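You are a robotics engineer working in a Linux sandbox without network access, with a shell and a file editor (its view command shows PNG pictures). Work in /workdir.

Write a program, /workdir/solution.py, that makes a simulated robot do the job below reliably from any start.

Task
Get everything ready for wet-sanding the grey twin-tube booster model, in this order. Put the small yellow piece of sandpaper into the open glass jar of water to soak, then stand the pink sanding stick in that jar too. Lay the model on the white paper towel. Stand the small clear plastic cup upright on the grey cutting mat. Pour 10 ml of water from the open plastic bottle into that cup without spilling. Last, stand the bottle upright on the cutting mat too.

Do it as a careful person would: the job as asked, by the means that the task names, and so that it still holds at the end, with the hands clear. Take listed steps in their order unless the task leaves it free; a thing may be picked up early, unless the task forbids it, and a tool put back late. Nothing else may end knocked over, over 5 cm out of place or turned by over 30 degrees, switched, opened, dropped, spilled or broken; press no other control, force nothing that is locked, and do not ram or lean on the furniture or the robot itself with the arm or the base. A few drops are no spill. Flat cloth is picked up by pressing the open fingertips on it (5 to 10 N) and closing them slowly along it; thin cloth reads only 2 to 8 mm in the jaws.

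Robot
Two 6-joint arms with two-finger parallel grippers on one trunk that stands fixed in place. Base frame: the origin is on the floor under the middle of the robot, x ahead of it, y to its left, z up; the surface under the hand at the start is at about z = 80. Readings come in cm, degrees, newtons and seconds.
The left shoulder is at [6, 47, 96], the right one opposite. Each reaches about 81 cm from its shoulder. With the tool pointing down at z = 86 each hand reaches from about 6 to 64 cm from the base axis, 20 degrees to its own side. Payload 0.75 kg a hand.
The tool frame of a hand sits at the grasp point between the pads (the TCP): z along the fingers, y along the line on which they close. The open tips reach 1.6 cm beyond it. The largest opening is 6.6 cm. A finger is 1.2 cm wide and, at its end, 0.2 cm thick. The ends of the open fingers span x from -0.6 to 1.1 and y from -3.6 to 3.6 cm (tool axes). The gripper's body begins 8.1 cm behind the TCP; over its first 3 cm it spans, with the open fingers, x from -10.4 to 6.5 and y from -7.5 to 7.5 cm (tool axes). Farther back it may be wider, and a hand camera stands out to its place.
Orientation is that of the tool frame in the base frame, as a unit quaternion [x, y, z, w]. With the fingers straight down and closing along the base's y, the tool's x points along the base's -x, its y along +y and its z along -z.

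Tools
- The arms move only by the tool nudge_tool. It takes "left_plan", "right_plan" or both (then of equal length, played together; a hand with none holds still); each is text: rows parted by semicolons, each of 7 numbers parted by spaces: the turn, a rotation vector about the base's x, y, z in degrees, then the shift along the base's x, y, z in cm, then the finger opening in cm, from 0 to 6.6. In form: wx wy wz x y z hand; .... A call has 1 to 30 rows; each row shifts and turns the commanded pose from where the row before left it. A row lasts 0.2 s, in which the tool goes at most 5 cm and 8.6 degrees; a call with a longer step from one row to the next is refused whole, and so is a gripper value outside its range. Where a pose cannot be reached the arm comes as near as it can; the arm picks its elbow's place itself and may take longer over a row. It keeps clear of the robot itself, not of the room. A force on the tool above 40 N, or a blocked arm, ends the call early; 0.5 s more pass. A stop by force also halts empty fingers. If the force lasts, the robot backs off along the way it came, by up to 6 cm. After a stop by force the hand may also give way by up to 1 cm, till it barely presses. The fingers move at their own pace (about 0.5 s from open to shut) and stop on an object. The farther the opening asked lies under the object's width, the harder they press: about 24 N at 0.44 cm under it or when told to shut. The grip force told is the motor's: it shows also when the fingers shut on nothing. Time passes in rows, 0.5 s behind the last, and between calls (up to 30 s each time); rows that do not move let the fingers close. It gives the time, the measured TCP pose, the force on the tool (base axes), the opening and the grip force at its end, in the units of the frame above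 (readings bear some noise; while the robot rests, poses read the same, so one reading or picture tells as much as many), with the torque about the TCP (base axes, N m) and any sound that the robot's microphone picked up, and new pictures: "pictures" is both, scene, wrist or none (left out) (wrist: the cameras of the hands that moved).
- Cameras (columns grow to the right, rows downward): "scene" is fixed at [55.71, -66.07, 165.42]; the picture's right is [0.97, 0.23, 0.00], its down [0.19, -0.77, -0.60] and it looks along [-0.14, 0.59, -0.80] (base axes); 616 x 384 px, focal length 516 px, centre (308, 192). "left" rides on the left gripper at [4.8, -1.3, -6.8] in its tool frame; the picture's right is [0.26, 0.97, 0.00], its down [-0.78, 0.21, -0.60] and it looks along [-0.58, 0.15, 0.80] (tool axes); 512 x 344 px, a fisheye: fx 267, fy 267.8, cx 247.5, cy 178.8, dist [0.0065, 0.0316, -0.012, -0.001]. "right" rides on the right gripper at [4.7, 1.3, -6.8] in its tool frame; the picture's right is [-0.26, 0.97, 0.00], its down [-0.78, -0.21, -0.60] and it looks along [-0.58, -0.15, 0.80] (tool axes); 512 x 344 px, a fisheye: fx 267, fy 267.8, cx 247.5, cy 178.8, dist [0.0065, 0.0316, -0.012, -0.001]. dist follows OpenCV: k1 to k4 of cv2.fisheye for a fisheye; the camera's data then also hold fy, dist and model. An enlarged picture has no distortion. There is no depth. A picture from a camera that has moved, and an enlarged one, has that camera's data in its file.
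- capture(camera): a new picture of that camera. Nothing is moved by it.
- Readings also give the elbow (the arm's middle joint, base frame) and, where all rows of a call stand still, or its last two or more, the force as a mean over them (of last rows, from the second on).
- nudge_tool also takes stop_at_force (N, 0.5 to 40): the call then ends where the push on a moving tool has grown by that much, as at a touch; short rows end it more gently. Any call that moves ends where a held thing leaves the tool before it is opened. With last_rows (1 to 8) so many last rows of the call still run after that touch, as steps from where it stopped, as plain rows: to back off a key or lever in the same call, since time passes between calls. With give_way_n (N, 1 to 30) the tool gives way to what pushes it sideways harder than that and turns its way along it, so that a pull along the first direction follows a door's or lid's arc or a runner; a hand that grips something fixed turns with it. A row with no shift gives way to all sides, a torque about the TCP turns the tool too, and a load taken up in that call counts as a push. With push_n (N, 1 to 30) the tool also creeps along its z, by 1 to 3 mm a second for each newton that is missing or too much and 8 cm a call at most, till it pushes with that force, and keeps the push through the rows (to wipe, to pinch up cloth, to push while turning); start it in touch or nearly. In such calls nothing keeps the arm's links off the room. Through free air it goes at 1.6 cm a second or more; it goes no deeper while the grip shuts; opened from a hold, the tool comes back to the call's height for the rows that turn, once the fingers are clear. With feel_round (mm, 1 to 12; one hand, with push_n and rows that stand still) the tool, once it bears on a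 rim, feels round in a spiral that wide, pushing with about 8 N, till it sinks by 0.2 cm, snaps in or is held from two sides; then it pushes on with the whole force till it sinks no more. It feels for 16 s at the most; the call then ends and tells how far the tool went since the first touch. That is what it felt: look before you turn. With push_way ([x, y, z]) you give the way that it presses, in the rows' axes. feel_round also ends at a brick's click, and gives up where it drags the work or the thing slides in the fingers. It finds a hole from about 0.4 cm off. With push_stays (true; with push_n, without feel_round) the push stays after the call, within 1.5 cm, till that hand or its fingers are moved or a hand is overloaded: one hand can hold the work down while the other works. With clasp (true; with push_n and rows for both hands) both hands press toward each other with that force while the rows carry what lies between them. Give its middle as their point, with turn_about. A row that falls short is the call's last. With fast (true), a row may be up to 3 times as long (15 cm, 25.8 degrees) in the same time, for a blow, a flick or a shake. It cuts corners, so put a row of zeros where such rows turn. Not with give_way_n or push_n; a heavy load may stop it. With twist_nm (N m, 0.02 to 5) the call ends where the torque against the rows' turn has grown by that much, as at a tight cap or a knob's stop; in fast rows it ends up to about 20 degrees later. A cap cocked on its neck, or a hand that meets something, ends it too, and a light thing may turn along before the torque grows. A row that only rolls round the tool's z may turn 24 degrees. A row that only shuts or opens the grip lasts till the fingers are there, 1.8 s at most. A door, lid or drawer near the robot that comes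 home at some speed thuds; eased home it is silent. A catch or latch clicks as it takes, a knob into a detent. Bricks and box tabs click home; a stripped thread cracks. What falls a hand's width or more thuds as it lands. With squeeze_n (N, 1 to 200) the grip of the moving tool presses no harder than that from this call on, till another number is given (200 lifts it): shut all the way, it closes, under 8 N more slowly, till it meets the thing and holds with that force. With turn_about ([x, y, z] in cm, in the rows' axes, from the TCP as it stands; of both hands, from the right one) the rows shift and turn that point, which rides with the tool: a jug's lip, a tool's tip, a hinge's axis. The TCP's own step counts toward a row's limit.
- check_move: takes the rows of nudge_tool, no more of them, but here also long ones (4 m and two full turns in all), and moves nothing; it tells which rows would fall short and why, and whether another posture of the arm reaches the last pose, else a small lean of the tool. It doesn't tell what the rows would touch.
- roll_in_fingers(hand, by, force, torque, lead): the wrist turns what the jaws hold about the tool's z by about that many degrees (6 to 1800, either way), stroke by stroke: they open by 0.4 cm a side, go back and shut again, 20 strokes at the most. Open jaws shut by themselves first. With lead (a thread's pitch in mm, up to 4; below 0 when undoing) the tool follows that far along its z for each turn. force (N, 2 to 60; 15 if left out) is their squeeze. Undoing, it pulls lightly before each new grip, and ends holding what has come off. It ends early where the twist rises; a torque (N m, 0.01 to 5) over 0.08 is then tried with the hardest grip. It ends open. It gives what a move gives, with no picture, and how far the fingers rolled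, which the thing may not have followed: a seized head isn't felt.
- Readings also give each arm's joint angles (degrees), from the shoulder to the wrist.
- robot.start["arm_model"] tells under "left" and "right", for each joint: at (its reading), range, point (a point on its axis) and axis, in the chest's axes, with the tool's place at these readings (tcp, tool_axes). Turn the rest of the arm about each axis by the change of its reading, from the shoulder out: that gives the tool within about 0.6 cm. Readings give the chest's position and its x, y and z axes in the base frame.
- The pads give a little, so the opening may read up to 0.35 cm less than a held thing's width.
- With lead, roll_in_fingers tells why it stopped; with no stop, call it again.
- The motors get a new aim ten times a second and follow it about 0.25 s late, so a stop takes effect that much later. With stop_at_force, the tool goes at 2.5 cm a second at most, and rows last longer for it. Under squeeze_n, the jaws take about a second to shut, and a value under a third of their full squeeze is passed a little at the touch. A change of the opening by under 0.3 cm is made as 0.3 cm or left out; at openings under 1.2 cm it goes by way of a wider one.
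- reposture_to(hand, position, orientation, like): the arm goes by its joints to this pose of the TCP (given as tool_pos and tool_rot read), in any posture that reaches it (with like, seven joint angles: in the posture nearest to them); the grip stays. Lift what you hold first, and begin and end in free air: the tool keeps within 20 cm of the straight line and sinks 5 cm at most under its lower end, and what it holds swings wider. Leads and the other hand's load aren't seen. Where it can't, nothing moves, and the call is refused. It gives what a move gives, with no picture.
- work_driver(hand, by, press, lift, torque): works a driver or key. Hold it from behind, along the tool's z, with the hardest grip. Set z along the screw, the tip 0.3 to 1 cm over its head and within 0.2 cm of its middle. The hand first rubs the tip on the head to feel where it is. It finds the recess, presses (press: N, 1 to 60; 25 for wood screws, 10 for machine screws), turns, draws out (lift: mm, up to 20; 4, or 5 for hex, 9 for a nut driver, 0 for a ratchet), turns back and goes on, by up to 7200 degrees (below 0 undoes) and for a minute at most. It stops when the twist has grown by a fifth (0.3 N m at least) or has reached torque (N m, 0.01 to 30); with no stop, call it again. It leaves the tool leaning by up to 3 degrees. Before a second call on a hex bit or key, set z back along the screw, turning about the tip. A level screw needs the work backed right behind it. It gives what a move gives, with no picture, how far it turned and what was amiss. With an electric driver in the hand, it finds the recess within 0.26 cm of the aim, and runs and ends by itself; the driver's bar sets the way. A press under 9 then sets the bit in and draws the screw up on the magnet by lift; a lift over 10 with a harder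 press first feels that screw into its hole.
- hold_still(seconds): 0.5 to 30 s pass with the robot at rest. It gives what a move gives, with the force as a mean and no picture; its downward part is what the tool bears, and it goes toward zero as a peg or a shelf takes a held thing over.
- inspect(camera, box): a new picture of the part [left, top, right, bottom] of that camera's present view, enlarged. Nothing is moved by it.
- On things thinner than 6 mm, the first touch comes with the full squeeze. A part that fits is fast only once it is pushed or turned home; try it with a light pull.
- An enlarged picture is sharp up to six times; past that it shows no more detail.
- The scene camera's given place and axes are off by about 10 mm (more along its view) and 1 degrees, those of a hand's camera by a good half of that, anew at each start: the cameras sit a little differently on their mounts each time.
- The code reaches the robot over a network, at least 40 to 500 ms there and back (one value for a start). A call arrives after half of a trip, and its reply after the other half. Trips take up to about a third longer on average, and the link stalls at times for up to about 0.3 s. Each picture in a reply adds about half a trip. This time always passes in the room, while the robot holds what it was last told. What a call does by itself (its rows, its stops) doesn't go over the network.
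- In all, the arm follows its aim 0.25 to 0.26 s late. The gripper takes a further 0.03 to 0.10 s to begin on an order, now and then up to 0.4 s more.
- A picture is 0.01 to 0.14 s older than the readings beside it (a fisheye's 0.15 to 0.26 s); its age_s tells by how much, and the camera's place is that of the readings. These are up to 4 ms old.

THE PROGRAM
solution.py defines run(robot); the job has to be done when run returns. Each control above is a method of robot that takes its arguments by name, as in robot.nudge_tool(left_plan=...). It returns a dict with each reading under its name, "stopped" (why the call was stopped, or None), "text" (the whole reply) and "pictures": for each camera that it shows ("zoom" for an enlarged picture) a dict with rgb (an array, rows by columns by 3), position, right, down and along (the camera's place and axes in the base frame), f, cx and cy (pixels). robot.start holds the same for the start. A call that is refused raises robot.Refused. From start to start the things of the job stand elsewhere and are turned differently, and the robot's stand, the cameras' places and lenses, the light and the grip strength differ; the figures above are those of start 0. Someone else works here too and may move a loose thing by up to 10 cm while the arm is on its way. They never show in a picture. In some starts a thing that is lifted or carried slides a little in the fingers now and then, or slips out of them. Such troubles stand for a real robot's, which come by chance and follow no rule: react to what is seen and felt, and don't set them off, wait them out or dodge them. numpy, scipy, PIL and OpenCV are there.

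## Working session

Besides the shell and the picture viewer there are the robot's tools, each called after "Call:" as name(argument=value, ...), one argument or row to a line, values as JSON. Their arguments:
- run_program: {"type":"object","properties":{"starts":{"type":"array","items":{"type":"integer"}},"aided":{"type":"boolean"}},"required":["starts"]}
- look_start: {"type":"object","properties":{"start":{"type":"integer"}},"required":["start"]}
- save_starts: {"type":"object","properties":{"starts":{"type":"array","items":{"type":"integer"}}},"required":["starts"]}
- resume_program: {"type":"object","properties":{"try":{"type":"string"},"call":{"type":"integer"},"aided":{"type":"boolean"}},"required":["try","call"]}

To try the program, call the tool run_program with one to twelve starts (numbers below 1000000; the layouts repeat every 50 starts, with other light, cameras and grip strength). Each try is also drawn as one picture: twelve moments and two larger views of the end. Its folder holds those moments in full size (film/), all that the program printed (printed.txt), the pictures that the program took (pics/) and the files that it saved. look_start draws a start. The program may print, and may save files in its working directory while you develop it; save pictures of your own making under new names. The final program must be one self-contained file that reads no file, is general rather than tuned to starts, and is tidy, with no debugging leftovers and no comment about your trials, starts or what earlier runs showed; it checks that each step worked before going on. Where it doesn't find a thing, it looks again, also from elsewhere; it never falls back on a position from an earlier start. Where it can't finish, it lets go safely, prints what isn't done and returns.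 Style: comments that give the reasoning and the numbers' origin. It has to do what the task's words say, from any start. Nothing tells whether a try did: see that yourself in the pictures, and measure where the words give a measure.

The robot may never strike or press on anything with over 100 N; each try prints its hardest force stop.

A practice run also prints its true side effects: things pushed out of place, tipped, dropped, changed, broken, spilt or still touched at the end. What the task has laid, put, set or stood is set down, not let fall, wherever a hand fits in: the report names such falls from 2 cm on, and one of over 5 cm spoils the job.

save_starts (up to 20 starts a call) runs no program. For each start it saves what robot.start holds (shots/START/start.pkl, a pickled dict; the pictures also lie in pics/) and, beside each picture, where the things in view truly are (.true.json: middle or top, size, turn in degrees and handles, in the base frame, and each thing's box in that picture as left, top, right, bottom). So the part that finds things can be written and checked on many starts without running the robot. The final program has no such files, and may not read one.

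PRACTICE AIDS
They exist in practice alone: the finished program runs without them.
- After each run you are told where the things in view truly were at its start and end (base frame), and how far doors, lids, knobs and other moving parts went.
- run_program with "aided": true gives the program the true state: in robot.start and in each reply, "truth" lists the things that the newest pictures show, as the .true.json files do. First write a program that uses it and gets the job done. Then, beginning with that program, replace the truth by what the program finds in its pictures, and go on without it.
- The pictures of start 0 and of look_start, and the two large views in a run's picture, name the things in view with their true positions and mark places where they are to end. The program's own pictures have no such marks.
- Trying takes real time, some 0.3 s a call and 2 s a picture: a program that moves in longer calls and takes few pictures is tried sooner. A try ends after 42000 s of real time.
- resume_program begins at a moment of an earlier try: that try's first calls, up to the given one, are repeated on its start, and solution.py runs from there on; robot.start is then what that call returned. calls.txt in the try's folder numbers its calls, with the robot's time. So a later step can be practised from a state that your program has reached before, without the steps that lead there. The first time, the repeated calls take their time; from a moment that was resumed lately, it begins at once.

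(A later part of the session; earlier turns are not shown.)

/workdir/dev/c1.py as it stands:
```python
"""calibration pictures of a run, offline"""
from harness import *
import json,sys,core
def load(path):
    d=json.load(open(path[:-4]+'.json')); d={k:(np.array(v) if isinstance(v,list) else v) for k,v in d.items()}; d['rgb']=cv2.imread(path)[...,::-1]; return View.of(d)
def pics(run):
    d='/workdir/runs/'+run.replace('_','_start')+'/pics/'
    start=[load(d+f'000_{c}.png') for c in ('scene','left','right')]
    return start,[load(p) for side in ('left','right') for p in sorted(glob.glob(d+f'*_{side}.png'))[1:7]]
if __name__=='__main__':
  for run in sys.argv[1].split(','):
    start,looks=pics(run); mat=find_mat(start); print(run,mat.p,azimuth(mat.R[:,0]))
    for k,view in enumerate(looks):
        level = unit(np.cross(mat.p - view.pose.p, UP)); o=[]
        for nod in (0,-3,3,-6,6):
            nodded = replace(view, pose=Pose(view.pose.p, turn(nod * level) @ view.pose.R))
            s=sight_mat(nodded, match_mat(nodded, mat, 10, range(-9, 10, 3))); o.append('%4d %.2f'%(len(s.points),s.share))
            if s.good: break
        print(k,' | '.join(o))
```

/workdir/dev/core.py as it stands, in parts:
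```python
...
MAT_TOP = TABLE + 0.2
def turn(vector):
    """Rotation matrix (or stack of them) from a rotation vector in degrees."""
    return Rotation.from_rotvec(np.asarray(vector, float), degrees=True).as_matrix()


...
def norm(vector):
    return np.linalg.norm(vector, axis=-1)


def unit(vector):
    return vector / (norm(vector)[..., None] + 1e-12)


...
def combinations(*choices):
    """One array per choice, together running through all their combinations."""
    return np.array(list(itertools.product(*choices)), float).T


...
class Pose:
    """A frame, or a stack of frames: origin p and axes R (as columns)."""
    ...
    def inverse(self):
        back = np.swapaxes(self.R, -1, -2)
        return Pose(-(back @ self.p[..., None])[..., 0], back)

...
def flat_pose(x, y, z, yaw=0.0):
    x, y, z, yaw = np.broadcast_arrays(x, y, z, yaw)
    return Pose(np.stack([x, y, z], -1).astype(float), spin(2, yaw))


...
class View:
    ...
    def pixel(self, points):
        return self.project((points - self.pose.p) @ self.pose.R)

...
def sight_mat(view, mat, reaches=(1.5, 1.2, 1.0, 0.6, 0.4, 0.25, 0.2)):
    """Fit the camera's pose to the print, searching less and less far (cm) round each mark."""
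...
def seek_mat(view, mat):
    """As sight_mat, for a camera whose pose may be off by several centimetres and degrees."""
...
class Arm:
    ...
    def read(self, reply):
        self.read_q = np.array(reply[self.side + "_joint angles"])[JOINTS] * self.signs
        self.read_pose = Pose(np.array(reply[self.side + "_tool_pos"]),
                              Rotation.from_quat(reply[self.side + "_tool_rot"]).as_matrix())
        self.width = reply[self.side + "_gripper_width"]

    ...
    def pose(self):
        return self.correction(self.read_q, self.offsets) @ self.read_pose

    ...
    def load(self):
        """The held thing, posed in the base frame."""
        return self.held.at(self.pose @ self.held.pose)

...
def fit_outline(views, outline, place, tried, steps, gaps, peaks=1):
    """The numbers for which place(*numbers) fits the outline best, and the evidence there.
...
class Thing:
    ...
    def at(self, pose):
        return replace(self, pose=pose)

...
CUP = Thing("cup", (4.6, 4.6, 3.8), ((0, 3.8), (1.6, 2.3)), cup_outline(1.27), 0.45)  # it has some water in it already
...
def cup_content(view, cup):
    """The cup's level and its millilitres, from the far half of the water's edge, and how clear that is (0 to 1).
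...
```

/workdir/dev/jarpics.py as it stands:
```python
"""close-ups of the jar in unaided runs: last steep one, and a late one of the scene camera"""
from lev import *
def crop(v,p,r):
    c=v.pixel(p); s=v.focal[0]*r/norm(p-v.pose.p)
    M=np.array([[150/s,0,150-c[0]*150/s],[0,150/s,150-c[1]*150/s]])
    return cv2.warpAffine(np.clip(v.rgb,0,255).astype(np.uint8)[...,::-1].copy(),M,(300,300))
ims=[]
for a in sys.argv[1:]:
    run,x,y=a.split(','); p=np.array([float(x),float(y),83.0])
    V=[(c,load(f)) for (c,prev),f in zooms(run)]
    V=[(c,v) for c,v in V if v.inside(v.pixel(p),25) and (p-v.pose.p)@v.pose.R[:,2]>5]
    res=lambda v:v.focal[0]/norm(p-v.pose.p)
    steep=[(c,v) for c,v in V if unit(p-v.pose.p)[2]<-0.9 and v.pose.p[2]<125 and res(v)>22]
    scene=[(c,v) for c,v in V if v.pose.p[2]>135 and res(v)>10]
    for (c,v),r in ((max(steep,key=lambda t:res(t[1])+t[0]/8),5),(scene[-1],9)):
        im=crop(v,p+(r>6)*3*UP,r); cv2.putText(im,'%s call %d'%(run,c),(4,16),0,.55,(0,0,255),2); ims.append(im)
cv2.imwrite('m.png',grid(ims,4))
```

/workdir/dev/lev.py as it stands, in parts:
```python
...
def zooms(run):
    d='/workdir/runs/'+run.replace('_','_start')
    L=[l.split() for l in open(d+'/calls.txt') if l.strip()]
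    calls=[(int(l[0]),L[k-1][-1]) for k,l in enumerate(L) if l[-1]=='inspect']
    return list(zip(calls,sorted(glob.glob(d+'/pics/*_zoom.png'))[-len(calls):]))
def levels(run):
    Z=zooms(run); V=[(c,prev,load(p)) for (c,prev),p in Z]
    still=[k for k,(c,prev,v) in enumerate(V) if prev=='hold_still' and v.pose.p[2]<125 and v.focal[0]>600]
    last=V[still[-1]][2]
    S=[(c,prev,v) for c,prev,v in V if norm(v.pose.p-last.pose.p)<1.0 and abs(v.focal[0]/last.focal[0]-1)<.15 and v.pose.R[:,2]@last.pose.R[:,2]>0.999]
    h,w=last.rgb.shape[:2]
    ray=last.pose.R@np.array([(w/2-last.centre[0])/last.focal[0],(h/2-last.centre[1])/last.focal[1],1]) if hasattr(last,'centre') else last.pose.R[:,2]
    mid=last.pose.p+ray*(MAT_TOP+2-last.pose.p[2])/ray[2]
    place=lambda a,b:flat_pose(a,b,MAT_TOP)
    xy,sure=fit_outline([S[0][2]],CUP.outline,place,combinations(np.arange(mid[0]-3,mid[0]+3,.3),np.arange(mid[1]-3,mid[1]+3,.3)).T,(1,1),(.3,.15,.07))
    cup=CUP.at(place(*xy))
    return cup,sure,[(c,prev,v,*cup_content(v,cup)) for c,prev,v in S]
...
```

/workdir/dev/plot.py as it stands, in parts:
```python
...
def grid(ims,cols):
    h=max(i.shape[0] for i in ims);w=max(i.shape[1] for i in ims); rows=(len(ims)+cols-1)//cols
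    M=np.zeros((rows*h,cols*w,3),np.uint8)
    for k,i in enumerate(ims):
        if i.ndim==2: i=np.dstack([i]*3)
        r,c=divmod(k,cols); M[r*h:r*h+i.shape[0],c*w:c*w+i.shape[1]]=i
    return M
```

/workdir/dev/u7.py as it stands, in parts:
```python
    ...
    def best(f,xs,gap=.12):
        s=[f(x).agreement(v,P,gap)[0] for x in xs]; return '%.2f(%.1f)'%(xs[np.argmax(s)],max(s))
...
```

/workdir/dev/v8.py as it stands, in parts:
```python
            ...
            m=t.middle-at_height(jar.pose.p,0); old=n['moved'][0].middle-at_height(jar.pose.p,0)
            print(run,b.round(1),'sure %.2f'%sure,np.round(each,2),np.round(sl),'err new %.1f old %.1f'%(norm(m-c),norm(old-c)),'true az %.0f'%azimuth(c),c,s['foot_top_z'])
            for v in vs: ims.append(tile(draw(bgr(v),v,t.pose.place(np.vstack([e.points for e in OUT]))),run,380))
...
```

Call:
run_program(
  starts=[1021,1037,1039,1004,1017,1019,1032,1009],
  aided=false,
)

```text
start 1021: the program ran to its end; ended at 592 s after 381 calls; force stops 0; side effects: none; picture: runs/054_start1021/film.png
truly, at the start (base frame, cm): curled sandpaper middle [33.5, -16.5, 80.2], its own corners [[33.5, -13.6, 80.0], [30.8, -17.6, 80.0], [33.6, -19.4, 80.0], [36.2, -15.4, 80.0]], 100% lying open; rinse jar middle [40.5, -11.8, 83.7], turned 96.0 degrees; fine sanding stick middle [27.2, 4.6, 80.4], turned -22.0 degrees; twin booster model middle [60.3, -10.3, 81.8], turned -126.0 degrees; paper towel middle [41.0, -37.0, 80.0], its own corners [[32.4, -23.5, 80.3], [34.1, -51.4, 80.1], [49.6, -50.5, 80.0], [47.9, -22.6, 80.3]], 100% lying open; water cup middle [43.0, -1.7, 81.9], turned -107.0 degrees; cutting mat top [67.5, -9.0, 80.2], turned -90.0 degrees; water bottle middle [38.2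, 14.8, 88.1], turned 87.0 degrees; unpainted model wing middle [55.0, 22.5, 80.2], turned -95.0 degrees; stirring stick middle [51.5, 32.0, 80.1], turned -87.0 degrees; black clamp handle middle [62.5, 15.5, 80.7], turned to -0.0 degrees (shut 0.0, open 40.0)
truly, at the end (base frame, cm): curled sandpaper middle [40.2, -11.6, 81.5], its own corners [[39.5, -14.0, 82.7], [42.5, -10.6, 81.7], [41.4, -9.7, 80.5], [37.9, -12.6, 80.4]], 61% lying open; rinse jar middle [40.5, -11.8, 83.7], turned 96.0 degrees; fine sanding stick middle [39.5, -10.7, 87.0], turned 131.0 degrees; twin booster model middle [41.0, -36.3, 81.7], turned -87.0 degrees; paper towel middle [41.0, -37.0, 80.0], its own corners [[32.4, -23.6, 80.4], [34.1, -51.4, 80.1], [49.6, -50.5, 80.0], [47.9, -22.6, 80.3]], 100% lying open; water cup middle [54.0, 3.0, 82.1], turned -45.0 degrees; cutting mat top [67.5, -9.0, 80.2], turned -90.0 degrees; water bottle middle [61.9, 2.8, 88.3], turned 149.0 degrees
truly, parts that move: black clamp handle turns from 0 (shut) to 40 (open) degrees: -0 at the start, -0 to -0 on the way, -0 at the end; shaker jar holder turns from -50 (shut) to 50 (open) degrees: 0 at the start, 0 to 0 on the way, 0 at the end; booth fan switch turns from -13 (shut) to 13 (open) degrees: -13 at the start, -13 to -13 on the way, -13 at the end; shaker switch turns from -13 (shut) to 13 (open) degrees: -13 at the start, -13 to -13 on the way, -13 at the end
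done: sandpaper into the jar
done: sanding stick into the jar
done: model onto the towel
done: cup onto the mat
poured 10.2 ml
done: 10 ml into the cup, bottle onto the mat

start 1037: the program ran to its end; ended at 686 s after 463 calls; force stops 0; side effects: none; picture: runs/054_start1037/film.png
truly, at the start (base frame, cm): curled sandpaper middle [33.5, 3.5, 80.2], its own corners [[33.5, 6.4, 80.0], [30.8, 2.4, 80.0], [33.6, 0.6, 80.0], [36.2, 4.6, 80.0]], 100% lying open; rinse jar middle [43.7, 6.0, 83.7], turned -158.0 degrees; fine sanding stick middle [23.9, 5.1, 80.4], turned 108.0 degrees; twin booster model middle [60.3, 9.7, 81.8], turned -126.0 degrees; paper towel middle [41.0, -17.0, 80.0], its own corners [[32.4, -3.5, 80.3], [34.1, -31.4, 80.1], [49.6, -30.5, 80.0], [47.9, -2.6, 80.3]], 100% lying open; water cup middle [37.2, 18.3, 81.9], turned 29.0 degrees; cutting mat top [67.5, 11.0, 80.2], turned -90.0 degrees; water bottle middle [28.5, 29.7, 88.1], turned 72.0 degrees; display base middle [58.0, -27.5, 81.0], turned -90.0 degrees
truly, at the end (base frame, cm): curled sandpaper middle [43.5, 6.1, 81.1], its own corners [[42.6, 3.5, 81.2], [46.0, 6.8, 81.1], [44.7, 8.2, 80.7], [40.8, 6.0, 80.4]], 87% lying open; rinse jar middle [43.5, 5.9, 83.7], turned -157.0 degrees; fine sanding stick middle [43.8, 4.3, 87.1], turned 100.0 degrees; twin booster model middle [41.1, -15.8, 81.7], turned -87.0 degrees; paper towel middle [41.0, -17.0, 80.0], its own corners [[32.5, -3.5, 80.4], [34.1, -31.4, 80.1], [49.6, -30.5, 80.0], [47.9, -2.6, 80.3]], 100% lying open; water cup middle [53.9, 10.2, 82.1], turned 9.0 degrees; cutting mat top [67.5, 11.0, 80.2], turned -90.0 degrees; water bottle middle [55.6, 17.8, 88.3], turned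 120.0 degrees
truly, parts that move: black clamp handle turns from 0 (shut) to 40 (open) degrees: -0 at the start, -0 to -0 on the way, -0 at the end; booth fan switch turns from -13 (shut) to 13 (open) degrees: -13 at the start, -13 to -13 on the way, -13 at the end
done: sandpaper into the jar
done: sanding stick into the jar
trying again, as the left arm was stopped: stopped in row 1 (left hand): the held thing left the tool; the commanded pose is now the measured one
the model is 3.1 cm from where it was taken to be
the model is 5.8 cm from where it was taken to be
done: model onto the towel
done: cup onto the mat
poured 10.0 ml
the bottle has moved in the fingers
done: 10 ml into the cup, bottle onto the mat

start 1039: the program ran to its end; ended at 647 s after 418 calls; force stops 0; side effects: none; picture: runs/054_start1039/film.png
truly, at the start (base frame, cm): curled sandpaper middle [33.5, -16.5, 80.2], its own corners [[33.5, -13.6, 80.0], [30.8, -17.6, 80.0], [33.6, -19.4, 80.0], [36.2, -15.4, 80.0]], 100% lying open; rinse jar middle [39.5, -12.8, 83.7], turned 1.0 degrees; fine sanding stick middle [31.2, -0.9, 80.4], turned 14.0 degrees; twin booster model middle [60.3, -10.3, 81.8], turned -126.0 degrees; paper towel middle [41.0, -37.0, 80.0], its own corners [[32.4, -23.5, 80.3], [34.1, -51.4, 80.1], [49.6, -50.5, 80.0], [47.9, -22.6, 80.3]], 100% lying open; water cup middle [46.9, 4.3, 81.9], turned 83.0 degrees; cutting mat top [67.5, -9.0, 80.2], turned -90.0 degrees; water bottle middle [33.1, 7.4, 88.1], turned 112.0 degrees; unpainted model wing middle [55.0, 22.5, 80.2], turned -95.0 degrees; black clamp handle middle [62.5, 15.5, 80.7], turned to -0.0 degrees (shut 0.0, open 40.0); stirring stick middle [51.5, 32.0, 80.1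], turned -87.0 degrees; cutting mat middle [67.2, -14.9, 80.1], turned -90.0 degrees
truly, at the end (base frame, cm): curled sandpaper middle [39.6, -13.0, 81.3], its own corners [[37.7, -14.7, 82.3], [42.0, -13.5, 81.2], [41.5, -11.8, 80.6], [37.1, -12.2, 80.5]], 62% lying open; rinse jar middle [39.5, -12.8, 83.7], turned 2.0 degrees; fine sanding stick middle [40.4, -14.0, 87.1], turned 127.0 degrees; twin booster model middle [41.1, -36.7, 81.7], turned -86.0 degrees; paper towel middle [41.0, -37.0, 80.0], its own corners [[32.4, -23.5, 80.4], [34.1, -51.4, 80.1], [49.6, -50.5, 80.0], [47.9, -22.6, 80.3]], 100% lying open; water cup middle [55.4, -6.9, 82.1], turned 82.0 degrees; cutting mat top [67.5, -9.0, 80.2], turned -90.0 degrees; water bottle middle [55.4, 2.8, 88.3], turned 176.0 degrees
truly, parts that move: black clamp handle turns from 0 (shut) to 40 (open) degrees: -0 at the start, -0 to -0 on the way, -0 at the end; shaker switch turns from -13 (shut) to 13 (open) degrees: -13 at the start, -13 to -13 on the way, -13 at the end; booth fan switch turns from -13 (shut) to 13 (open) degrees: -13 at the start, -13 to -13 on the way, -13 at the end
done: sandpaper into the jar
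done: sanding stick into the jar
done: model onto the towel
done: cup onto the mat
poured 10.6 ml
trying again, as the bottle cannot be brought to its place as it is held
done: 10 ml into the cup, bottle onto the mat

start 1004: the program ran to its end; ended at 593 s after 358 calls; force stops 0; side effects: none; picture: runs/054_start1004/film.png
truly, at the start (base frame, cm): curled sandpaper middle [33.5, -21.5, 80.2], its own corners [[33.5, -18.6, 80.0], [30.8, -22.6, 80.0], [33.6, -24.4, 80.0], [36.2, -20.4, 80.0]], 100% lying open; rinse jar middle [45.2, -13.5, 83.7], turned 122.0 degrees; fine sanding stick middle [31.6, 1.5, 80.4], turned -96.0 degrees; twin booster model middle [60.3, -15.3, 81.8], turned -126.0 degrees; paper towel middle [41.0, -42.0, 80.0], its own corners [[32.4, -28.5, 80.3], [34.1, -56.4, 80.1], [49.6, -55.5, 80.0], [47.9, -27.6, 80.3]], 100% lying open; water cup middle [43.3, 0.7, 81.9], turned -147.0 degrees; cutting mat top [67.5, -14.0, 80.2], turned -90.0 degrees; water bottle middle [43.8, 12.4, 88.1], turned 161.0 degrees; unpainted model wing middle [55.0, 17.5, 80.2], turned -95.0 degrees; stirring stick middle [51.5, 27.0, 80.1], turned -87.0 degrees; black clamp handle middle [62.5, 10.5, 80.7], turned to -0.0 degrees (shut 0.0, open 40.0); spring clamp middle [63.7, 11.7, 80.6], turned -52.0 degrees
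truly, at the end (base frame, cm): curled sandpaper middle [45.5, -13.5, 81.1], its own corners [[45.5, -15.7, 82.5], [47.6, -12.9, 80.5], [46.7, -11.6, 80.4], [43.4, -14.7, 80.5]], 60% lying open; rinse jar middle [45.2, -13.5, 83.7], turned 122.0 degrees; fine sanding stick middle [44.5, -15.9, 88.4], turned -110.0 degrees; twin booster model middle [41.0, -42.0, 81.7], turned -87.0 degrees; paper towel middle [41.0, -42.0, 80.0], its own corners [[32.4, -28.6, 80.4], [34.1, -56.4, 80.1], [49.6, -55.5, 80.0], [47.8, -27.6, 80.3]], 100% lying open; water cup middle [55.7, -7.0, 82.1], turned 176.0 degrees; cutting mat top [67.5, -14.0, 80.2], turned -90.0 degrees; water bottle middle [55.5, -16.4, 88.3], turned 162.0 degrees; paint shaker plug middle [35.0, 60.3, 88.0], turned 0.0 degrees
truly, parts that move: black clamp handle turns from 0 (shut) to 40 (open) degrees: -0 at the start, -0 to -0 on the way, -0 at the end; shaker switch turns from -13 (shut) to 13 (open) degrees: -13 at the start, -13 to -13 on the way, -13 at the end; booth fan switch turns from -13 (shut) to 13 (open) degrees: -13 at the start, -13 to -13 on the way, -13 at the end
done: sandpaper into the jar
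done: sanding stick into the jar
done: model onto the towel
done: cup onto the mat
poured 9.8 ml
done: 10 ml into the cup, bottle onto the mat

start 1017: the program ran to its end; ended at 537 s after 360 calls; force stops 0; side effects: none; picture: runs/054_start1017/film.png
truly, at the start (base frame, cm): curled sandpaper middle [33.5, -16.5, 80.2], its own corners [[33.5, -13.6, 80.0], [30.8, -17.6, 80.0], [33.6, -19.4, 80.0], [36.2, -15.4, 80.0]], 100% lying open; rinse jar middle [37.4, 2.9, 83.7], turned -74.0 degrees; fine sanding stick middle [33.5, -10.6, 80.4], turned -11.0 degrees; twin booster model middle [60.3, -10.3, 81.8], turned -126.0 degrees; paper towel middle [41.0, -37.0, 80.0], its own corners [[32.4, -23.5, 80.3], [34.1, -51.4, 80.1], [49.6, -50.5, 80.0], [47.9, -22.6, 80.3]], 100% lying open; water cup middle [45.9, 3.8, 81.9], turned 18.0 degrees; cutting mat top [67.5, -9.0, 80.2], turned -90.0 degrees; water bottle middle [41.7, 19.8, 88.1], turned 27.0 degrees; unpainted model wing middle [55.0, 22.5, 80.2], turned -95.0 degrees
truly, at the end (base frame, cm): curled sandpaper middle [37.4, 3.1, 80.9], its own corners [[39.0, 5.0, 81.4], [34.8, 3.5, 80.4], [36.0, 0.7, 80.7], [40.1, 2.9, 80.4]], 91% lying open; rinse jar middle [37.4, 2.9, 83.7], turned -74.0 degrees; fine sanding stick middle [35.9, 1.1, 88.1], turned 50.0 degrees; twin booster model middle [41.2, -36.6, 81.7], turned -85.0 degrees; paper towel middle [41.1, -37.0, 80.0], its own corners [[32.4, -23.6, 80.4], [34.2, -51.5, 80.1], [49.7, -50.5, 80.0], [47.9, -22.6, 80.3]], 100% lying open; water cup middle [55.4, 2.6, 82.1], turned 97.0 degrees; cutting mat top [67.5, -9.0, 80.2], turned -90.0 degrees; water bottle middle [63.5, 3.0, 88.3], turned 81.0 degrees
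truly, parts that move: black clamp handle turns from 0 (shut) to 40 (open) degrees: -0 at the start, -0 to -0 on the way, -0 at the end; shaker jar holder turns from -50 (shut) to 50 (open) degrees: 0 at the start, 0 to 0 on the way, 0 at the end; shaker switch turns from -13 (shut) to 13 (open) degrees: -13 at the start, -13 to -13 on the way, -13 at the end; booth fan switch turns from -13 (shut) to 13 (open) degrees: -13 at the start, -13 to -13 on the way, -13 at the end; booth light switch turns from -13 (shut) to 13 (open) degrees: -13 at the start, -13 to -13 on the way, -13 at the end
done: sandpaper into the jar
done: sanding stick into the jar
done: model onto the towel
done: cup onto the mat
poured 10.2 ml
done: 10 ml into the cup, bottle onto the mat

start 1019: the program ran to its end; ended at 499 s after 372 calls; force stops 0; side effects: none; picture: runs/054_start1019/film.png
truly, at the start (base frame, cm): curled sandpaper middle [33.5, -16.5, 80.2], its own corners [[33.5, -13.6, 80.0], [30.8, -17.6, 80.0], [33.6, -19.4, 80.0], [36.2, -15.4, 80.0]], 100% lying open; rinse jar middle [33.8, -2.7, 83.7], turned 91.0 degrees; fine sanding stick middle [24.8, 10.4, 80.4], turned 89.0 degrees; twin booster model middle [60.3, -10.3, 81.8], turned -126.0 degrees; paper towel middle [41.0, -37.0, 80.0], its own corners [[32.4, -23.5, 80.3], [34.1, -51.4, 80.1], [49.6, -50.5, 80.0], [47.9, -22.6, 80.3]], 100% lying open; water cup middle [41.7, -13.3, 81.9], turned -24.0 degrees; cutting mat top [67.5, -9.0, 80.2], turned -90.0 degrees; water bottle middle [43.4, -0.1, 88.1], turned -44.0 degrees; display base middle [58.0, -47.5, 81.0], turned -90.0 degrees; unpainted model wing middle [55.0, 22.5, 80.2], turned -95.0 degrees; cutting mat middle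 [67.2, -14.9, 80.1], turned -90.0 degrees; black clamp handle middle [62.5, 15.5, 80.7], turned to -0.0 degrees (shut 0.0, open 40.0)
truly, at the end (base frame, cm): curled sandpaper middle [33.9, -2.8, 80.8], its own corners [[31.6, -4.2, 80.5], [36.2, -3.8, 80.5], [36.2, -1.8, 80.6], [31.7, -1.3, 80.5]], 77% lying open; rinse jar middle [33.8, -2.8, 83.7], turned 91.0 degrees; fine sanding stick middle [33.4, -1.1, 87.4], turned 105.0 degrees; twin booster model middle [41.4, -36.6, 81.7], turned -84.0 degrees; paper towel middle [41.1, -37.1, 80.0], its own corners [[32.3, -23.8, 80.4], [34.5, -51.7, 80.1], [50.0, -50.4, 80.0], [47.7, -22.6, 80.3]], 100% lying open; water cup middle [54.3, -8.2, 82.1], turned 15.0 degrees; cutting mat top [67.5, -9.0, 80.2], turned -90.0 degrees; water bottle middle [55.9, -16.5, 88.3], turned -103.0 degrees
truly, parts that move: black clamp handle turns from 0 (shut) to 40 (open) degrees: -0 at the start, -0 to -0 on the way, -0 at the end; shaker jar holder turns from -50 (shut) to 50 (open) degrees: 0 at the start, 0 to 0 on the way, 0 at the end; shaker switch turns from -13 (shut) to 13 (open) degrees: -13 at the start, -13 to -13 on the way, -13 at the end
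done: sandpaper into the jar
done: sanding stick into the jar
done: model onto the towel
done: cup onto the mat
the bottle has moved in the fingers
poured 9.2 ml
done: 10 ml into the cup, bottle onto the mat

start 1032: the program ran to its end; ended at 554 s after 404 calls; force stops 0; side effects: none; picture: runs/054_start1032/film.png
truly, at the start (base frame, cm): curled sandpaper middle [33.5, -16.5, 80.2], its own corners [[33.5, -13.6, 80.0], [30.8, -17.6, 80.0], [33.6, -19.4, 80.0], [36.2, -15.4, 80.0]], 100% lying open; rinse jar middle [42.6, -9.4, 83.7], turned -125.0 degrees; fine sanding stick middle [29.5, -1.7, 80.4], turned -147.0 degrees; twin booster model middle [60.3, -10.4, 81.8], turned -126.0 degrees; paper towel middle [41.0, -37.0, 80.0], its own corners [[32.4, -23.6, 80.3], [34.1, -51.4, 80.1], [49.6, -50.5, 80.0], [47.9, -22.6, 80.3]], 100% lying open; water cup middle [47.2, 12.7, 81.9], turned 37.0 degrees; cutting mat top [67.5, -9.0, 80.2], turned -90.0 degrees; water bottle middle [27.5, 13.1, 88.1], turned -112.0 degrees; unpainted model wing middle [55.0, 22.5, 80.2], turned -95.0 degrees
truly, at the end (base frame, cm): curled sandpaper middle [42.7, -9.0, 81.0], its own corners [[40.2, -8.3, 82.0], [44.9, -8.0, 81.7], [45.1, -9.4, 80.4], [40.8, -10.8, 80.4]], 70% lying open; rinse jar middle [42.6, -9.4, 83.7], turned -125.0 degrees; fine sanding stick middle [42.1, -8.0, 87.0], turned 110.0 degrees; twin booster model middle [41.1, -36.6, 81.7], turned -86.0 degrees; paper towel middle [41.1, -37.0, 80.0], its own corners [[32.4, -23.6, 80.4], [34.3, -51.5, 80.1], [49.7, -50.4, 80.0], [47.9, -22.6, 80.3]], 100% lying open; water cup middle [53.8, 2.7, 82.1], turned -20.0 degrees; cutting mat top [67.5, -9.0, 80.2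], turned -90.0 degrees; water bottle middle [62.3, 2.8, 88.3], turned -47.0 degrees
truly, parts that move: black clamp handle turns from 0 (shut) to 40 (open) degrees: -0 at the start, -0 to -0 on the way, -0 at the end; shaker jar holder turns from -50 (shut) to 50 (open) degrees: 0 at the start, 0 to 0 on the way, 0 at the end; shaker switch turns from -13 (shut) to 13 (open) degrees: -13 at the start, -13 to -13 on the way, -13 at the end; booth fan switch turns from -13 (shut) to 13 (open) degrees: -13 at the start, -13 to -13 on the way, -13 at the end
done: sandpaper into the jar
done: sanding stick into the jar
trying again, as the right arm was stopped: stopped in row 9 (right hand): the held thing left the tool; the commanded pose is now the measured one
the model is 2.5 cm from where it was taken to be
done: model onto the towel
done: cup onto the mat
poured 9.7 ml
done: 10 ml into the cup, bottle onto the mat

start 1009: the program ran to its end; ended at 497 s after 379 calls; force stops 0; side effects: none; picture: runs/054_start1009/film.png
truly, at the start (base frame, cm): curled sandpaper middle [33.5, -16.5, 80.2], its own corners [[33.5, -13.6, 80.0], [30.8, -17.6, 80.0], [33.6, -19.4, 80.0], [36.2, -15.4, 80.0]], 100% lying open; rinse jar middle [44.9, -18.0, 83.7], turned 4.0 degrees; fine sanding stick middle [32.2, 3.4, 80.4], turned 92.0 degrees; twin booster model middle [60.3, -10.3, 81.8], turned -126.0 degrees; paper towel middle [41.0, -37.0, 80.0], its own corners [[32.4, -23.5, 80.3], [34.1, -51.4, 80.1], [49.6, -50.5, 80.0], [47.9, -22.6, 80.3]], 100% lying open; water cup middle [45.2, -1.8, 81.9], turned -47.0 degrees; cutting mat top [67.5, -9.0, 80.2], turned -90.0 degrees; water bottle middle [45.1, 18.1, 88.1], turned 29.0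 degrees; unpainted model wing middle [55.0, 22.5, 80.2], turned -95.0 degrees
truly, at the end (base frame, cm): curled sandpaper middle [45.0, -18.1, 81.4], its own corners [[43.4, -20.2, 82.1], [47.5, -18.2, 81.2], [46.8, -16.6, 80.7], [42.5, -17.9, 80.4]], 66% lying open; rinse jar middle [44.9, -18.0, 83.7], turned 4.0 degrees; fine sanding stick middle [45.4, -19.4, 87.1], turned 112.0 degrees; twin booster model middle [40.9, -36.5, 81.7], turned -86.0 degrees; paper towel middle [41.0, -37.0, 80.0], its own corners [[32.4, -23.6, 80.4], [34.1, -51.4, 80.1], [49.6, -50.5, 80.0], [47.9, -22.6, 80.3]], 100% lying open; water cup middle [54.0, 2.8, 82.1], turned -31.0 degrees; cutting mat top [67.5, -9.0, 80.2], turned -90.0 degrees; water bottle middle [55.5, -5.4, 88.3], turned -16.0 degrees
truly, parts that move: black clamp handle turns from 0 (shut) to 40 (open) degrees: -0 at the start, -0 to -0 on the way, -0 at the end; shaker jar holder turns from -50 (shut) to 50 (open) degrees: 0 at the start, 0 to 0 on the way, 0 at the end; shaker switch turns from -13 (shut) to 13 (open) degrees: -13 at the start, -13 to -13 on the way, -13 at the end
done: sandpaper into the jar
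done: sanding stick into the jar
done: model onto the towel
done: cup onto the mat
poured 9.2 ml
done: 10 ml into the cup, bottle onto the mat
```

```bash
cd /workdir/dev; export OMP_NUM_THREADS=1; md5sum ../solution.py old/solution_053.py; for s in 1021 1037 1039 1004 1017 1019 1032 1009; do echo "== $s"; python3 lev.py 054_$s | tr ' ' '\n' | tail -16 | tr '\n' ' '; cp m.png m_$s.png; echo; done; python3 jarpics.py 054_1021,40.5,-11.8 054_1037,43.5,5.9 054_1039,39.5,-12.8 054_1004,45.2,-13.5 054_1017,37.4,2.9 054_1019,33.8,-2.8 054_1032,42.6,-9.4 054_1009,44.9,-18.0; cp m.png jars54.png
```

```text
77cf7baf2b30c06e8cc5e5de3e257dc1  ../solution.py
77cf7baf2b30c06e8cc5e5de3e257dc1  old/solution_053.py
== 1021
312:9.9(0.92) 316:9.9(0.92) 319:9.9(0.92) 323:10.0(0.93) 326:10.0(0.93) 330:10.0(0.93) 333:10.0(0.93) 337:10.0(0.93) 340:9.7(0.73) 344:14.8(0.93) 347:16.1(0.93) 350:17.7(0.93) 353:19.3(0.92) 355s:18.4(0.93) 358:20.8(0.92) 360s:19.8(0.93) 
== 1037
397:10.4(0.93) 400:10.4(0.92) 404:10.3(0.87) 407:10.8(0.96) 411:12.7(0.96) 414:14.3(0.95) 417:16.5(0.88) 420:18.4(0.81) 423:19.2(0.83) 425s:18.3(0.86) 430:21.0(0.84) 432s:20.0(0.81) 435:20.3(0.63) 437s:20.0(0.65) 440:22.0(0.82) 442s:21.2(0.80) 
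== 1039
314:9.7(0.74) 318:9.8(0.71) 321:9.6(0.69) 325:9.8(0.78) 328:10.6(0.63) 331:13.8(0.60) 334:12.3(0.69) 337:15.0(0.49) 340:15.6(0.59) 343:18.1(0.58) 346:18.6(0.61) 348s:17.8(0.59) 351:20.2(0.52) 353s:18.2(0.54) 356:21.8(0.67) 358s:20.9(0.56) 
== 1004
293:9.4(0.96) 296:9.4(0.96) 300:9.6(0.95) 303:9.6(0.95) 307:9.7(0.95) 310:9.6(0.95) 314:9.6(0.95) 317:10.8(0.94) 320:13.8(0.94) 323:14.6(0.95) 326:15.3(0.95) 329:17.6(0.95) 331s:16.7(0.95) 334:17.0(0.95) 337:20.7(0.96) 339s:19.6(0.95) 
== 1017
293:10.5(0.90) 297:10.5(0.91) 300:10.5(0.91) 304:10.5(0.91) 307:10.6(0.91) 311:10.6(0.91) 314:10.9(0.90) 318:13.7(0.92) 321:14.9(0.92) 324:15.8(0.93) 327:18.7(0.93) 329s:17.9(0.93) 332:19.1(0.93) 334s:18.2(0.93) 337:21.3(0.94) 339s:20.4(0.94) 
== 1019
304:9.5(0.95) 307:9.6(0.95) 311:9.2(0.95) 314:9.2(0.95) 318:9.2(0.95) 321:9.2(0.95) 325:9.2(0.95) 328:9.2(0.95) 332:9.3(0.95) 335:11.0(0.96) 338:12.7(0.95) 341:14.6(0.95) 344:15.0(0.95) 347:16.5(0.96) 350:17.9(0.96) 352s:17.0(0.95) 
== 1032
338:10.2(0.74) 342:10.1(0.73) 345:10.2(0.73) 349:10.3(0.75) 352:10.3(0.75) 356:10.3(0.78) 359:11.9(0.79) 362:11.7(0.80) 365:15.2(0.75) 368:16.5(0.81) 371:16.8(0.79) 374:18.2(0.81) 377:20.1(0.83) 379s:19.4(0.80) 382:21.1(0.83) 384s:20.3(0.72) 
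== 1009
303:9.8(0.92) 307:9.9(0.93) 310:9.9(0.93) 314:9.9(0.93) 317:9.9(0.93) 321:9.7(0.93) 324:9.7(0.93) 328:9.7(0.93) 331:9.7(0.92) 335:9.7(0.80) 338:14.8(0.91) 341:16.9(0.91) 344:18.7(0.90) 346s:17.9(0.91) 349:19.4(0.90) 351s:18.6(0.91) 
```

View /workdir/dev/jars54.png

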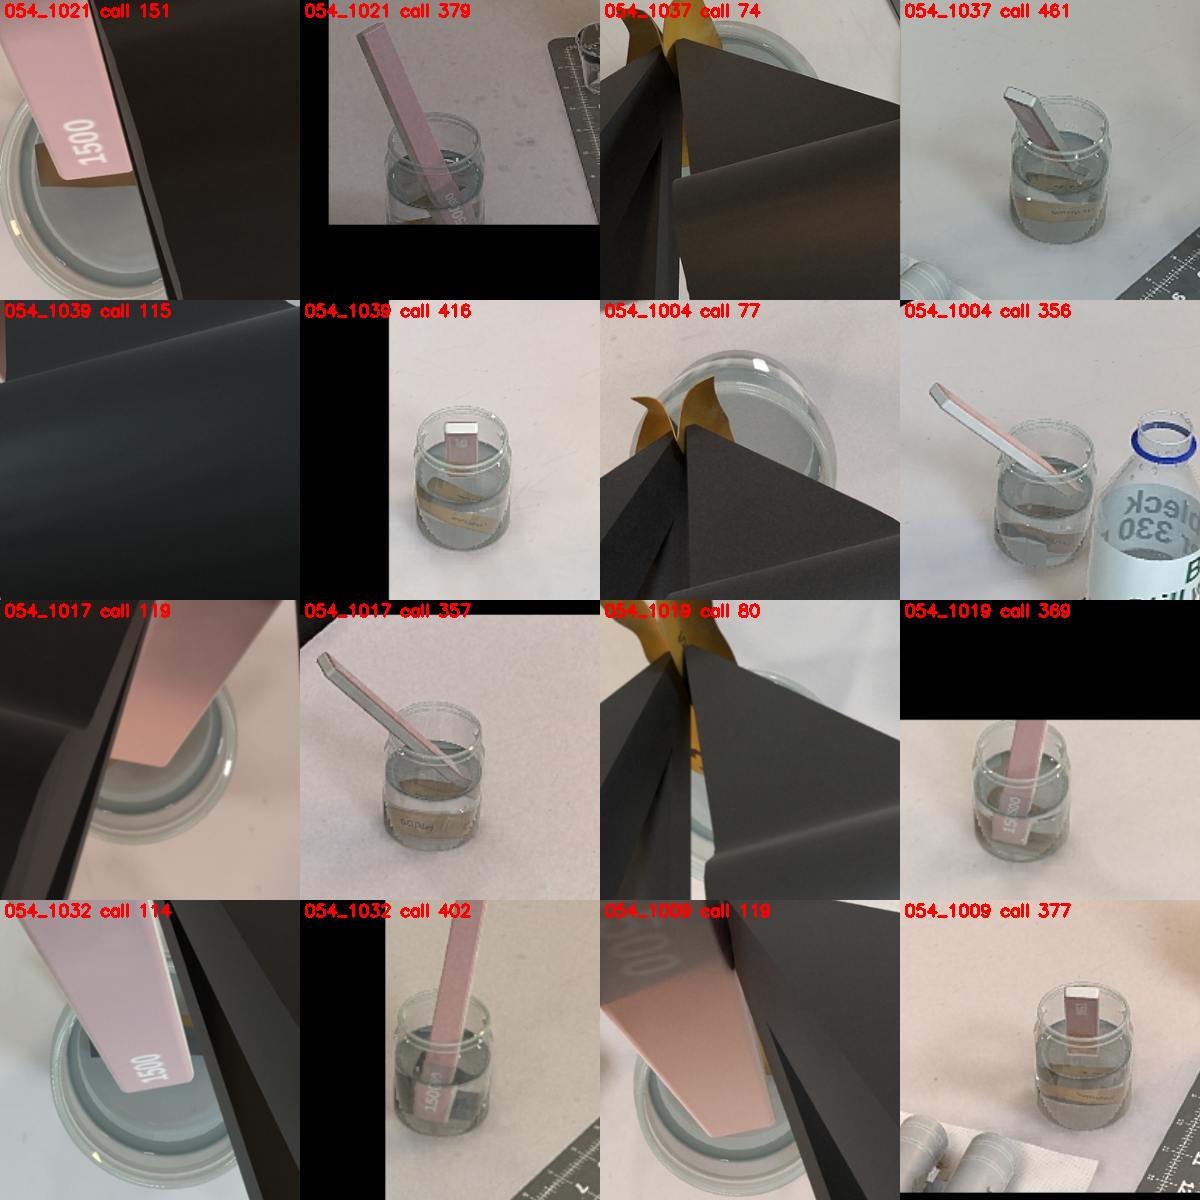

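```bash
cd /workdir/dev; export OMP_NUM_THREADS=1; sed -n '/def gauge/,/^# ---.*pouring/p' final_solution.py | sed -n '18,80p'; for s in 1004 1017; do echo == $s; sed -n '108,142p' ../runs/054_start$s/calls.txt | tr '\n' ';'; echo; ls ../runs/054_start$s/film | tr '\n' ' '; done; ls ../runs/054_start1004; ls ../runs/051_start87; ls *.py | tr '\n' ' '
```

```text
                               gaps=(0.4, 0.25, 0.12), peaks=2)
        if for_moved > max(held.sure, 1.2 * for_stayed):
            print(f"the {held.name} has moved in the fingers")
            arm.held = held.at(shifted(*moved))
        elif held.profile and for_stayed > held.sure:
            arm.held = held.at(shifted(*stayed))

    def paper_in_jar(self):
        """Where the paper shows in the jar, from the jar's foot (None if it does not), and whether it has sunk."""
        for slant in (0, 20):
            for view in self.from_above(self.things[JAR.name].middle, 7, slant):
                self.track(JAR, [view] + self.bench.close_ups(self.things[JAR.name].middle, 17, [SCENE]))
                jar = self.things[JAR.name]
                spots, sunk = paper_in_water(view, jar)
                if len(spots) > 50:  # two square centimetres: about what it shows when it stands on edge
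                    return spots - jar.pose.p, sunk
        return None, False

    def stick_in_jar(self):
        """The stick as it leans on the jar's rim; None if it is not seen so. Only a look from above can tell.

        Its foot slips to the far wall, about 4 cm across. On the floor it then leans by 30 degrees, on the paper by
        up to 40.
        """
        jar = self.things[JAR.name]

        def place(toward, lean, across):
            lean = np.clip(lean, 24, 42)
            inside, axes = np.clip(across, 3.3, 4.2) / np.sin(np.radians(lean)), spin(2, toward) @ spin(1, 90 + lean)
            rim = Pose(jar.pose.p + 2.35 * heading(toward) + jar.height * UP, axes)
            return rim @ flat_pose(inside - STICK.size[0] / 2, 0, -STICK.height)

        for slant in (10, 25):
            middle = jar.pose.p + jar.height * UP
            views = self.from_above(middle, 11, slant) + self.bench.close_ups(middle, 11, [SCENE])
            tried = combinations(range(0, 360, 6), range(30, 43, 4), (3.5, 4)).T
            best, sure = fit_outline(views, STICK.outline, place, tried, (9, 4, 0.5), (0.4, 0.25, 0.12), 2)
            if sure > 0.9 * STICK.sure:
                return STICK.at(place(*best))
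        return None


# ---------------------------------------------------------------- pouring
== 1004
108 214.5 s inspect;109 221.3 s nudge_tool;110 227.7 s nudge_tool;111 228.7 s nudge_tool;112 229.1 s inspect;113 229.6 s inspect;114 230.1 s inspect;115 230.6 s inspect;116 231.3 s inspect;117 235.3 s nudge_tool;118 236.4 s nudge_tool;119 236.7 s inspect;120 237.2 s inspect;121 239.2 s nudge_tool;122 241.4 s nudge_tool;123 246.5 s nudge_tool;124 247.5 s nudge_tool;125 247.8 s inspect;126 248.3 s inspect;127 251.9 s nudge_tool;128 252.9 s nudge_tool;129 253.2 s inspect;130 253.7 s inspect;131 255.0 s inspect;132 257.0 s nudge_tool;133 258.0 s nudge_tool;134 258.3 s inspect;135 258.8 s inspect;136 260.0 s inspect;137 261.8 s nudge_tool;138 263.0 s nudge_tool;139 263.3 s inspect;140 263.8 s inspect;141 265.2 s inspect;142 267.0 s nudge_tool;
00_0s.png 01_28s.png 02_56s.png 03_79s.png 04_120s.png 05_162s.png 06_204s.png 07_255s.png 08_315s.png 09_393s.png 10_487s.png 11_593s.png == 1017
108 192.1 s nudge_tool;109 193.0 s nudge_tool;110 193.2 s inspect;111 193.4 s inspect;112 198.0 s nudge_tool;113 202.3 s nudge_tool;114 203.2 s nudge_tool;115 203.3 s inspect;116 203.6 s inspect;117 203.9 s inspect;118 204.2 s inspect;119 204.7 s inspect;120 205.7 s nudge_tool;121 209.2 s nudge_tool;122 210.1 s nudge_tool;123 210.2 s inspect;124 210.5 s inspect;125 212.4 s nudge_tool;126 214.4 s nudge_tool;127 217.3 s nudge_tool;128 218.2 s nudge_tool;129 218.4 s inspect;130 218.6 s inspect;131 225.6 s nudge_tool;132 230.3 s nudge_tool;133 234.8 s nudge_tool;134 235.7 s nudge_tool;135 235.9 s inspect;136 236.1 s inspect;137 237.3 s inspect;138 239.1 s nudge_tool;139 240.0 s nudge_tool;140 240.2 s inspect;141 240.4 s inspect;142 241.5 s inspect;
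00_0s.png 01_26s.png 02_52s.png 03_74s.png 04_112s.png 05_147s.png 06_177s.png 07_226s.png 08_286s.png 09_356s.png 10_442s.png 11_537s.png calls.txt
film
film.png
pics
printed.txt
solution.py
calls.txt
film
film.png
log.txt
notes.pkl
pics
printed.txt
solution.py
state_042.pkl
state_085.pkl
state_133.pkl
state_171.pkl
state_201.pkl
aid.py audit.py base.py build.py c1.py c2.py c3.py carve.py core.py design.py e1.py e2.py e3.py e4.py e5.py e6.py ed.py final.py final_solution.py fr.py fr2.py fr3.py grip.py harness.py jarpics.py kin.py lay2.py lay3.py layouts.py lev.py mat.py mc.py mc1.py mont.py nv.py off.py ortho.py p1.py p2.py p3.py plot.py prof.py q1.py q2.py q3.py q4.py q5.py q6.py r37.py r37b.py r87.py rec.py s1.py s2.py s3.py s4.py sv.py t1.py t2.py t3.py t4.py t5.py t6.py t7.py u1.py u10.py u2.py u3.py u4.py u5.py u6.py u7.py u8.py u9.py v1.py v10.py v2.py v3.py v4.py v5.py v6.py v7.py v8.py v9.py views.py w1.py w10.py w11.py w12.py w2.py w3.py w4.py w5.py w6.py w7.py w8.py w9.py wrapper.py x1.py x2.py x3.py x4.py x5.py x6.py x7.py x8.py x9.py y1.py y10.py y2.py y3.py y4.py y5.py y6.py y7.py y8.py y9.py z1.py z2.py z3.py z4.py z5.py 
```

```bash
cd /workdir/dev; export OMP_NUM_THREADS=1; cat > lev2.py <<'E'
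"""dose of an unaided run, with the camera posed by the mat's print in the wide close-ups and the true cup and mat places"""
from lev import *
def dose(run,cx,cy,mx,my):
    V=[(c,prev,load(p)) for (c,prev),p in zooms(run)]
    last=[v for c,prev,v in V if prev=='hold_still' and v.pose.p[2]<125 and v.focal[0]>600][-1]
    near=[(c,prev,v) for c,prev,v in V if norm(v.pose.p-last.pose.p)<1.0 and v.pose.R[:,2]@last.pose.R[:,2]>0.999]
    mat=flat_pose(mx,my,MAT_TOP); best=None
    for c,prev,v in sorted(near,key=lambda t:t[2].focal[0])[:8]:
        s=seek_mat(v,mat)
        if s.share>0.7 and (best is None or len(s.points)>len(best[1].points)): best=(v,s)
    if best is None: return print(run,'no mat')
    v,s=best; fix=(mat@s.view.pose)@v.pose.inverse()
    S=[(c,prev,replace(v,pose=fix@v.pose)) for c,prev,v in near if abs(v.focal[0]/last.focal[0]-1)<.15]
    place=lambda a,b:flat_pose(a,b,MAT_TOP)
    xy,sure=fit_outline([S[1][2]],CUP.outline,place,combinations(np.arange(cx-1,cx+1,.2),np.arange(cy-1,cy+1,.2)).T,(1,1),(.25,.12,.07))
    cup=CUP.at(place(*xy)); L=np.array([cup_content(v,cup)[1] for c,prev,v in S])
    k=np.argmax(L>np.median(L[:12])+1.2); before=np.median(L[max(k-7,0):k-1])
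    print(run,'marks %d %.2f'%(len(s.points),s.share),'cup off',(xy-[cx,cy]).round(2),'sure %.2f'%sure,'before %.1f after %.1f dose %.1f'%(before,L[-1],L[-1]-before),flush=True)
for a in sys.argv[1:]:
    r,*n=a.split(','); dose(r,*map(float,n))
E
(python3 lev2.py 054_1019,54.3,-8.2,67.5,-9 054_1021,54,3,67.5,-9 054_1037,53.9,10.2,67.5,11 054_1039,55.4,-6.9,67.5,-9 054_1004,55.7,-7,67.5,-14 054_1017,55.4,2.6,67.5,-9 054_1032,53.8,2.7,67.5,-9 > o1.txt 2>&1 &
python3 lev2.py 054_1009,54,2.8,67.5,-9 053_44,54.3,-10.5,67.5,-19 053_45,59,-6.9,72.5,-14 053_46,53.9,3.1,67.5,-9 053_47,54.1,-10.4,67.5,-14 053_48,55.5,-6.7,67.5,-9 053_49,55.6,8,67.5,-4 > o2.txt 2>&1; wait); cat o1.txt o2.txt
```

```text
054_1019 marks 118 0.85 cup off [0.12 0.77] sure 0.04 before 5.5 after 6.3 dose 0.8
054_1021 no mat
054_1037 marks 123 0.84 cup off [0.14 1.14] sure 0.11 before 34.1 after 6.5 dose -27.6
054_1039 marks 355 0.96 cup off [-0.96  0.84] sure 0.12 before 10.2 after 11.2 dose 1.0
054_1004 marks 132 0.82 cup off [-0.34  0.6 ] sure 0.10 before 11.9 after 8.9 dose -3.0
054_1017 no mat
054_1032 no mat
054_1009 no mat
053_44 marks 175 0.86 cup off [0.08 0.7 ] sure 0.08 before 6.9 after 12.9 dose 6.1
numpy/_core/fromnumeric.py:3860: RuntimeWarning: Mean of empty slice.
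  return _methods._mean(a, axis=axis, dtype=dtype,
numpy/_core/_methods.py:144: RuntimeWarning: invalid value encountered in scalar divide
  ret = ret.dtype.type(ret / rcount)
053_45 marks 150 0.85 cup off [-1.11  0.83] sure 0.12 before nan after 26.0 dose nan
053_46 marks 133 0.94 cup off [0.84 0.87] sure 0.11 before 30.8 after 31.6 dose 0.8
053_47 marks 192 0.89 cup off [-1.27  1.02] sure 0.09 before 10.2 after 12.1 dose 1.9
053_48 marks 130 0.87 cup off [-1.22  1.  ] sure 0.15 before 5.2 after 4.5 dose -0.8
053_49 no mat
```

```bash
cd /workdir/dev; export OMP_NUM_THREADS=1; python3 - <<'E'
s=open('lev2.py').read()
i=s.index("    mat=flat_pose(mx"); j=s.index("    S=[(c,prev,replace")
s=s[:i]+'''    mat=flat_pose(mx,my,MAT_TOP); place=lambda a,b:flat_pose(a,b,MAT_TOP)
    first=[v for c,prev,v in near if abs(v.focal[0]/last.focal[0]-1)<.15][1]
    h,w=first.rgb.shape[:2]; ray=first.pose.R@np.r_[(np.array([w,h])/2-first.centre)/first.focal,1]
    mid=first.pose.p+ray*(MAT_TOP+2-first.pose.p[2])/ray[2]
    seen,_=fit_outline([first],CUP.outline,place,combinations(np.arange(mid[0]-2,mid[0]+2,.3),np.arange(mid[1]-2,mid[1]+2,.3)).T,(1,1),(.3,.15))
    a,b=(unit(np.r_[p,MAT_TOP+2]-first.pose.p) for p in (seen,(cx,cy))); found=[]
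    for v in [t[2] for t in sorted(near,key=lambda t:t[2].focal[0])[:3]]:
        for share in (0.5,1):
          for roll in (-5,-2.5,0,2.5,5):
            R=turn(roll*b)@turn(share*np.degrees(np.cross(a,b)))
            d=norm(np.r_[cx,cy,MAT_TOP+2]-v.pose.p); p=np.r_[cx,cy,MAT_TOP+2]-d*(R@a)
            s=sight_mat(replace(v,pose=Pose(p,R@v.pose.R)),mat,(1.0,0.6,0.4,0.25,0.2,0.15)); found.append((len(s.points)*s.share,v,s))
    _,v,s=max(found,key=lambda t:t[0]); fix=(mat@s.view.pose)@v.pose.inverse()
'''+s[j:]
open('lev2.py','w').write(s)
E
(python3 lev2.py 054_1019,54.3,-8.2,67.5,-9 054_1021,54,3,67.5,-9 054_1037,53.9,10.2,67.5,11 054_1039,55.4,-6.9,67.5,-9 054_1004,55.7,-7,67.5,-14 054_1017,55.4,2.6,67.5,-9 054_1032,53.8,2.7,67.5,-9 > o1.txt 2>&1 &
python3 lev2.py 054_1009,54,2.8,67.5,-9 053_44,54.3,-10.5,67.5,-19 053_45,59,-6.9,72.5,-14 053_46,53.9,3.1,67.5,-9 053_47,54.1,-10.4,67.5,-14 053_48,55.5,-6.7,67.5,-9 053_49,55.6,8,67.5,-4 > o2.txt 2>&1; wait); cat o1.txt o2.txt
cat > stk.py <<'E'
from lev import *
def crop(v,p,r,n=320):
    c=v.pixel(p); s=v.focal[0]*r/norm(p-v.pose.p); k=n/2/s
    return cv2.warpAffine(np.clip(v.rgb,0,255).astype(np.uint8)[...,::-1].copy(),np.array([[k,0,n/2-c[0]*k],[0,k,n/2-c[1]*k]]),(n,n))
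ims=[]
for a in sys.argv[1:]:
    run,x,y,calls=a.split(','); p=np.array([float(x),float(y),85.5]); Z={c:f for (c,prev),f in zooms(run)}
    for c in map(int,calls.split(':')):
        im=crop(load(Z[c]),p,7.5); cv2.putText(im,'%s call %d'%(run,c),(4,16),0,.55,(0,0,255),2); ims.append(im)
cv2.imwrite('m.png',grid(ims,4))
E
python3 stk.py 054_1004,45.2,-13.5,114:115:119:120:125:126 054_1017,37.4,2.9,117:118:123:124:129:130
```

```text
054_1019 marks 74 0.73 cup off [0.23 0.72] sure 0.78 before 9.3 after 17.8 dose 8.4
054_1021 marks 29 0.91 cup off [0.24 0.8 ] sure 0.80 before 10.0 after 19.6 dose 9.6
054_1037 marks 100 0.67 cup off [0.29 0.68] sure 0.75 before 10.2 after 20.7 dose 10.6
054_1039 marks 231 0.75 cup off [0.27 0.79] sure 0.71 before 9.6 after 20.5 dose 11.0
054_1004 marks 89 0.65 cup off [0.33 0.83] sure 0.74 before 10.3 after 20.3 dose 10.0
054_1017 marks 37 0.93 cup off [ 0.23 -1.74] sure 0.79 before 10.0 after 20.0 dose 10.0
054_1032 marks 25 0.00 cup off [0.11 0.13] sure 0.48 before 10.6 after 21.0 dose 10.4
054_1009 marks 7 0.00 cup off [ 0.08 -0.07] sure 0.58 before 9.7 after 18.6 dose 8.9
053_44 marks 101 0.62 cup off [0.24 0.77] sure 0.81 before 10.2 after 20.1 dose 9.8
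053_45 marks 102 0.78 cup off [0.33 0.77] sure 0.79 before 10.0 after 20.1 dose 10.2
053_46 marks 133 0.83 cup off [0.28 0.68] sure 0.78 before 11.3 after 21.2 dose 9.9
053_47 marks 110 0.71 cup off [0.2 0.8] sure 0.74 before 10.2 after 19.1 dose 8.9
053_48 marks 83 0.73 cup off [0.33 0.84] sure 0.70 before 10.7 after 19.7 dose 9.0
053_49 marks 30 0.91 cup off [0.23 0.73] sure 0.79 before 9.9 after 19.4 dose 9.5
```

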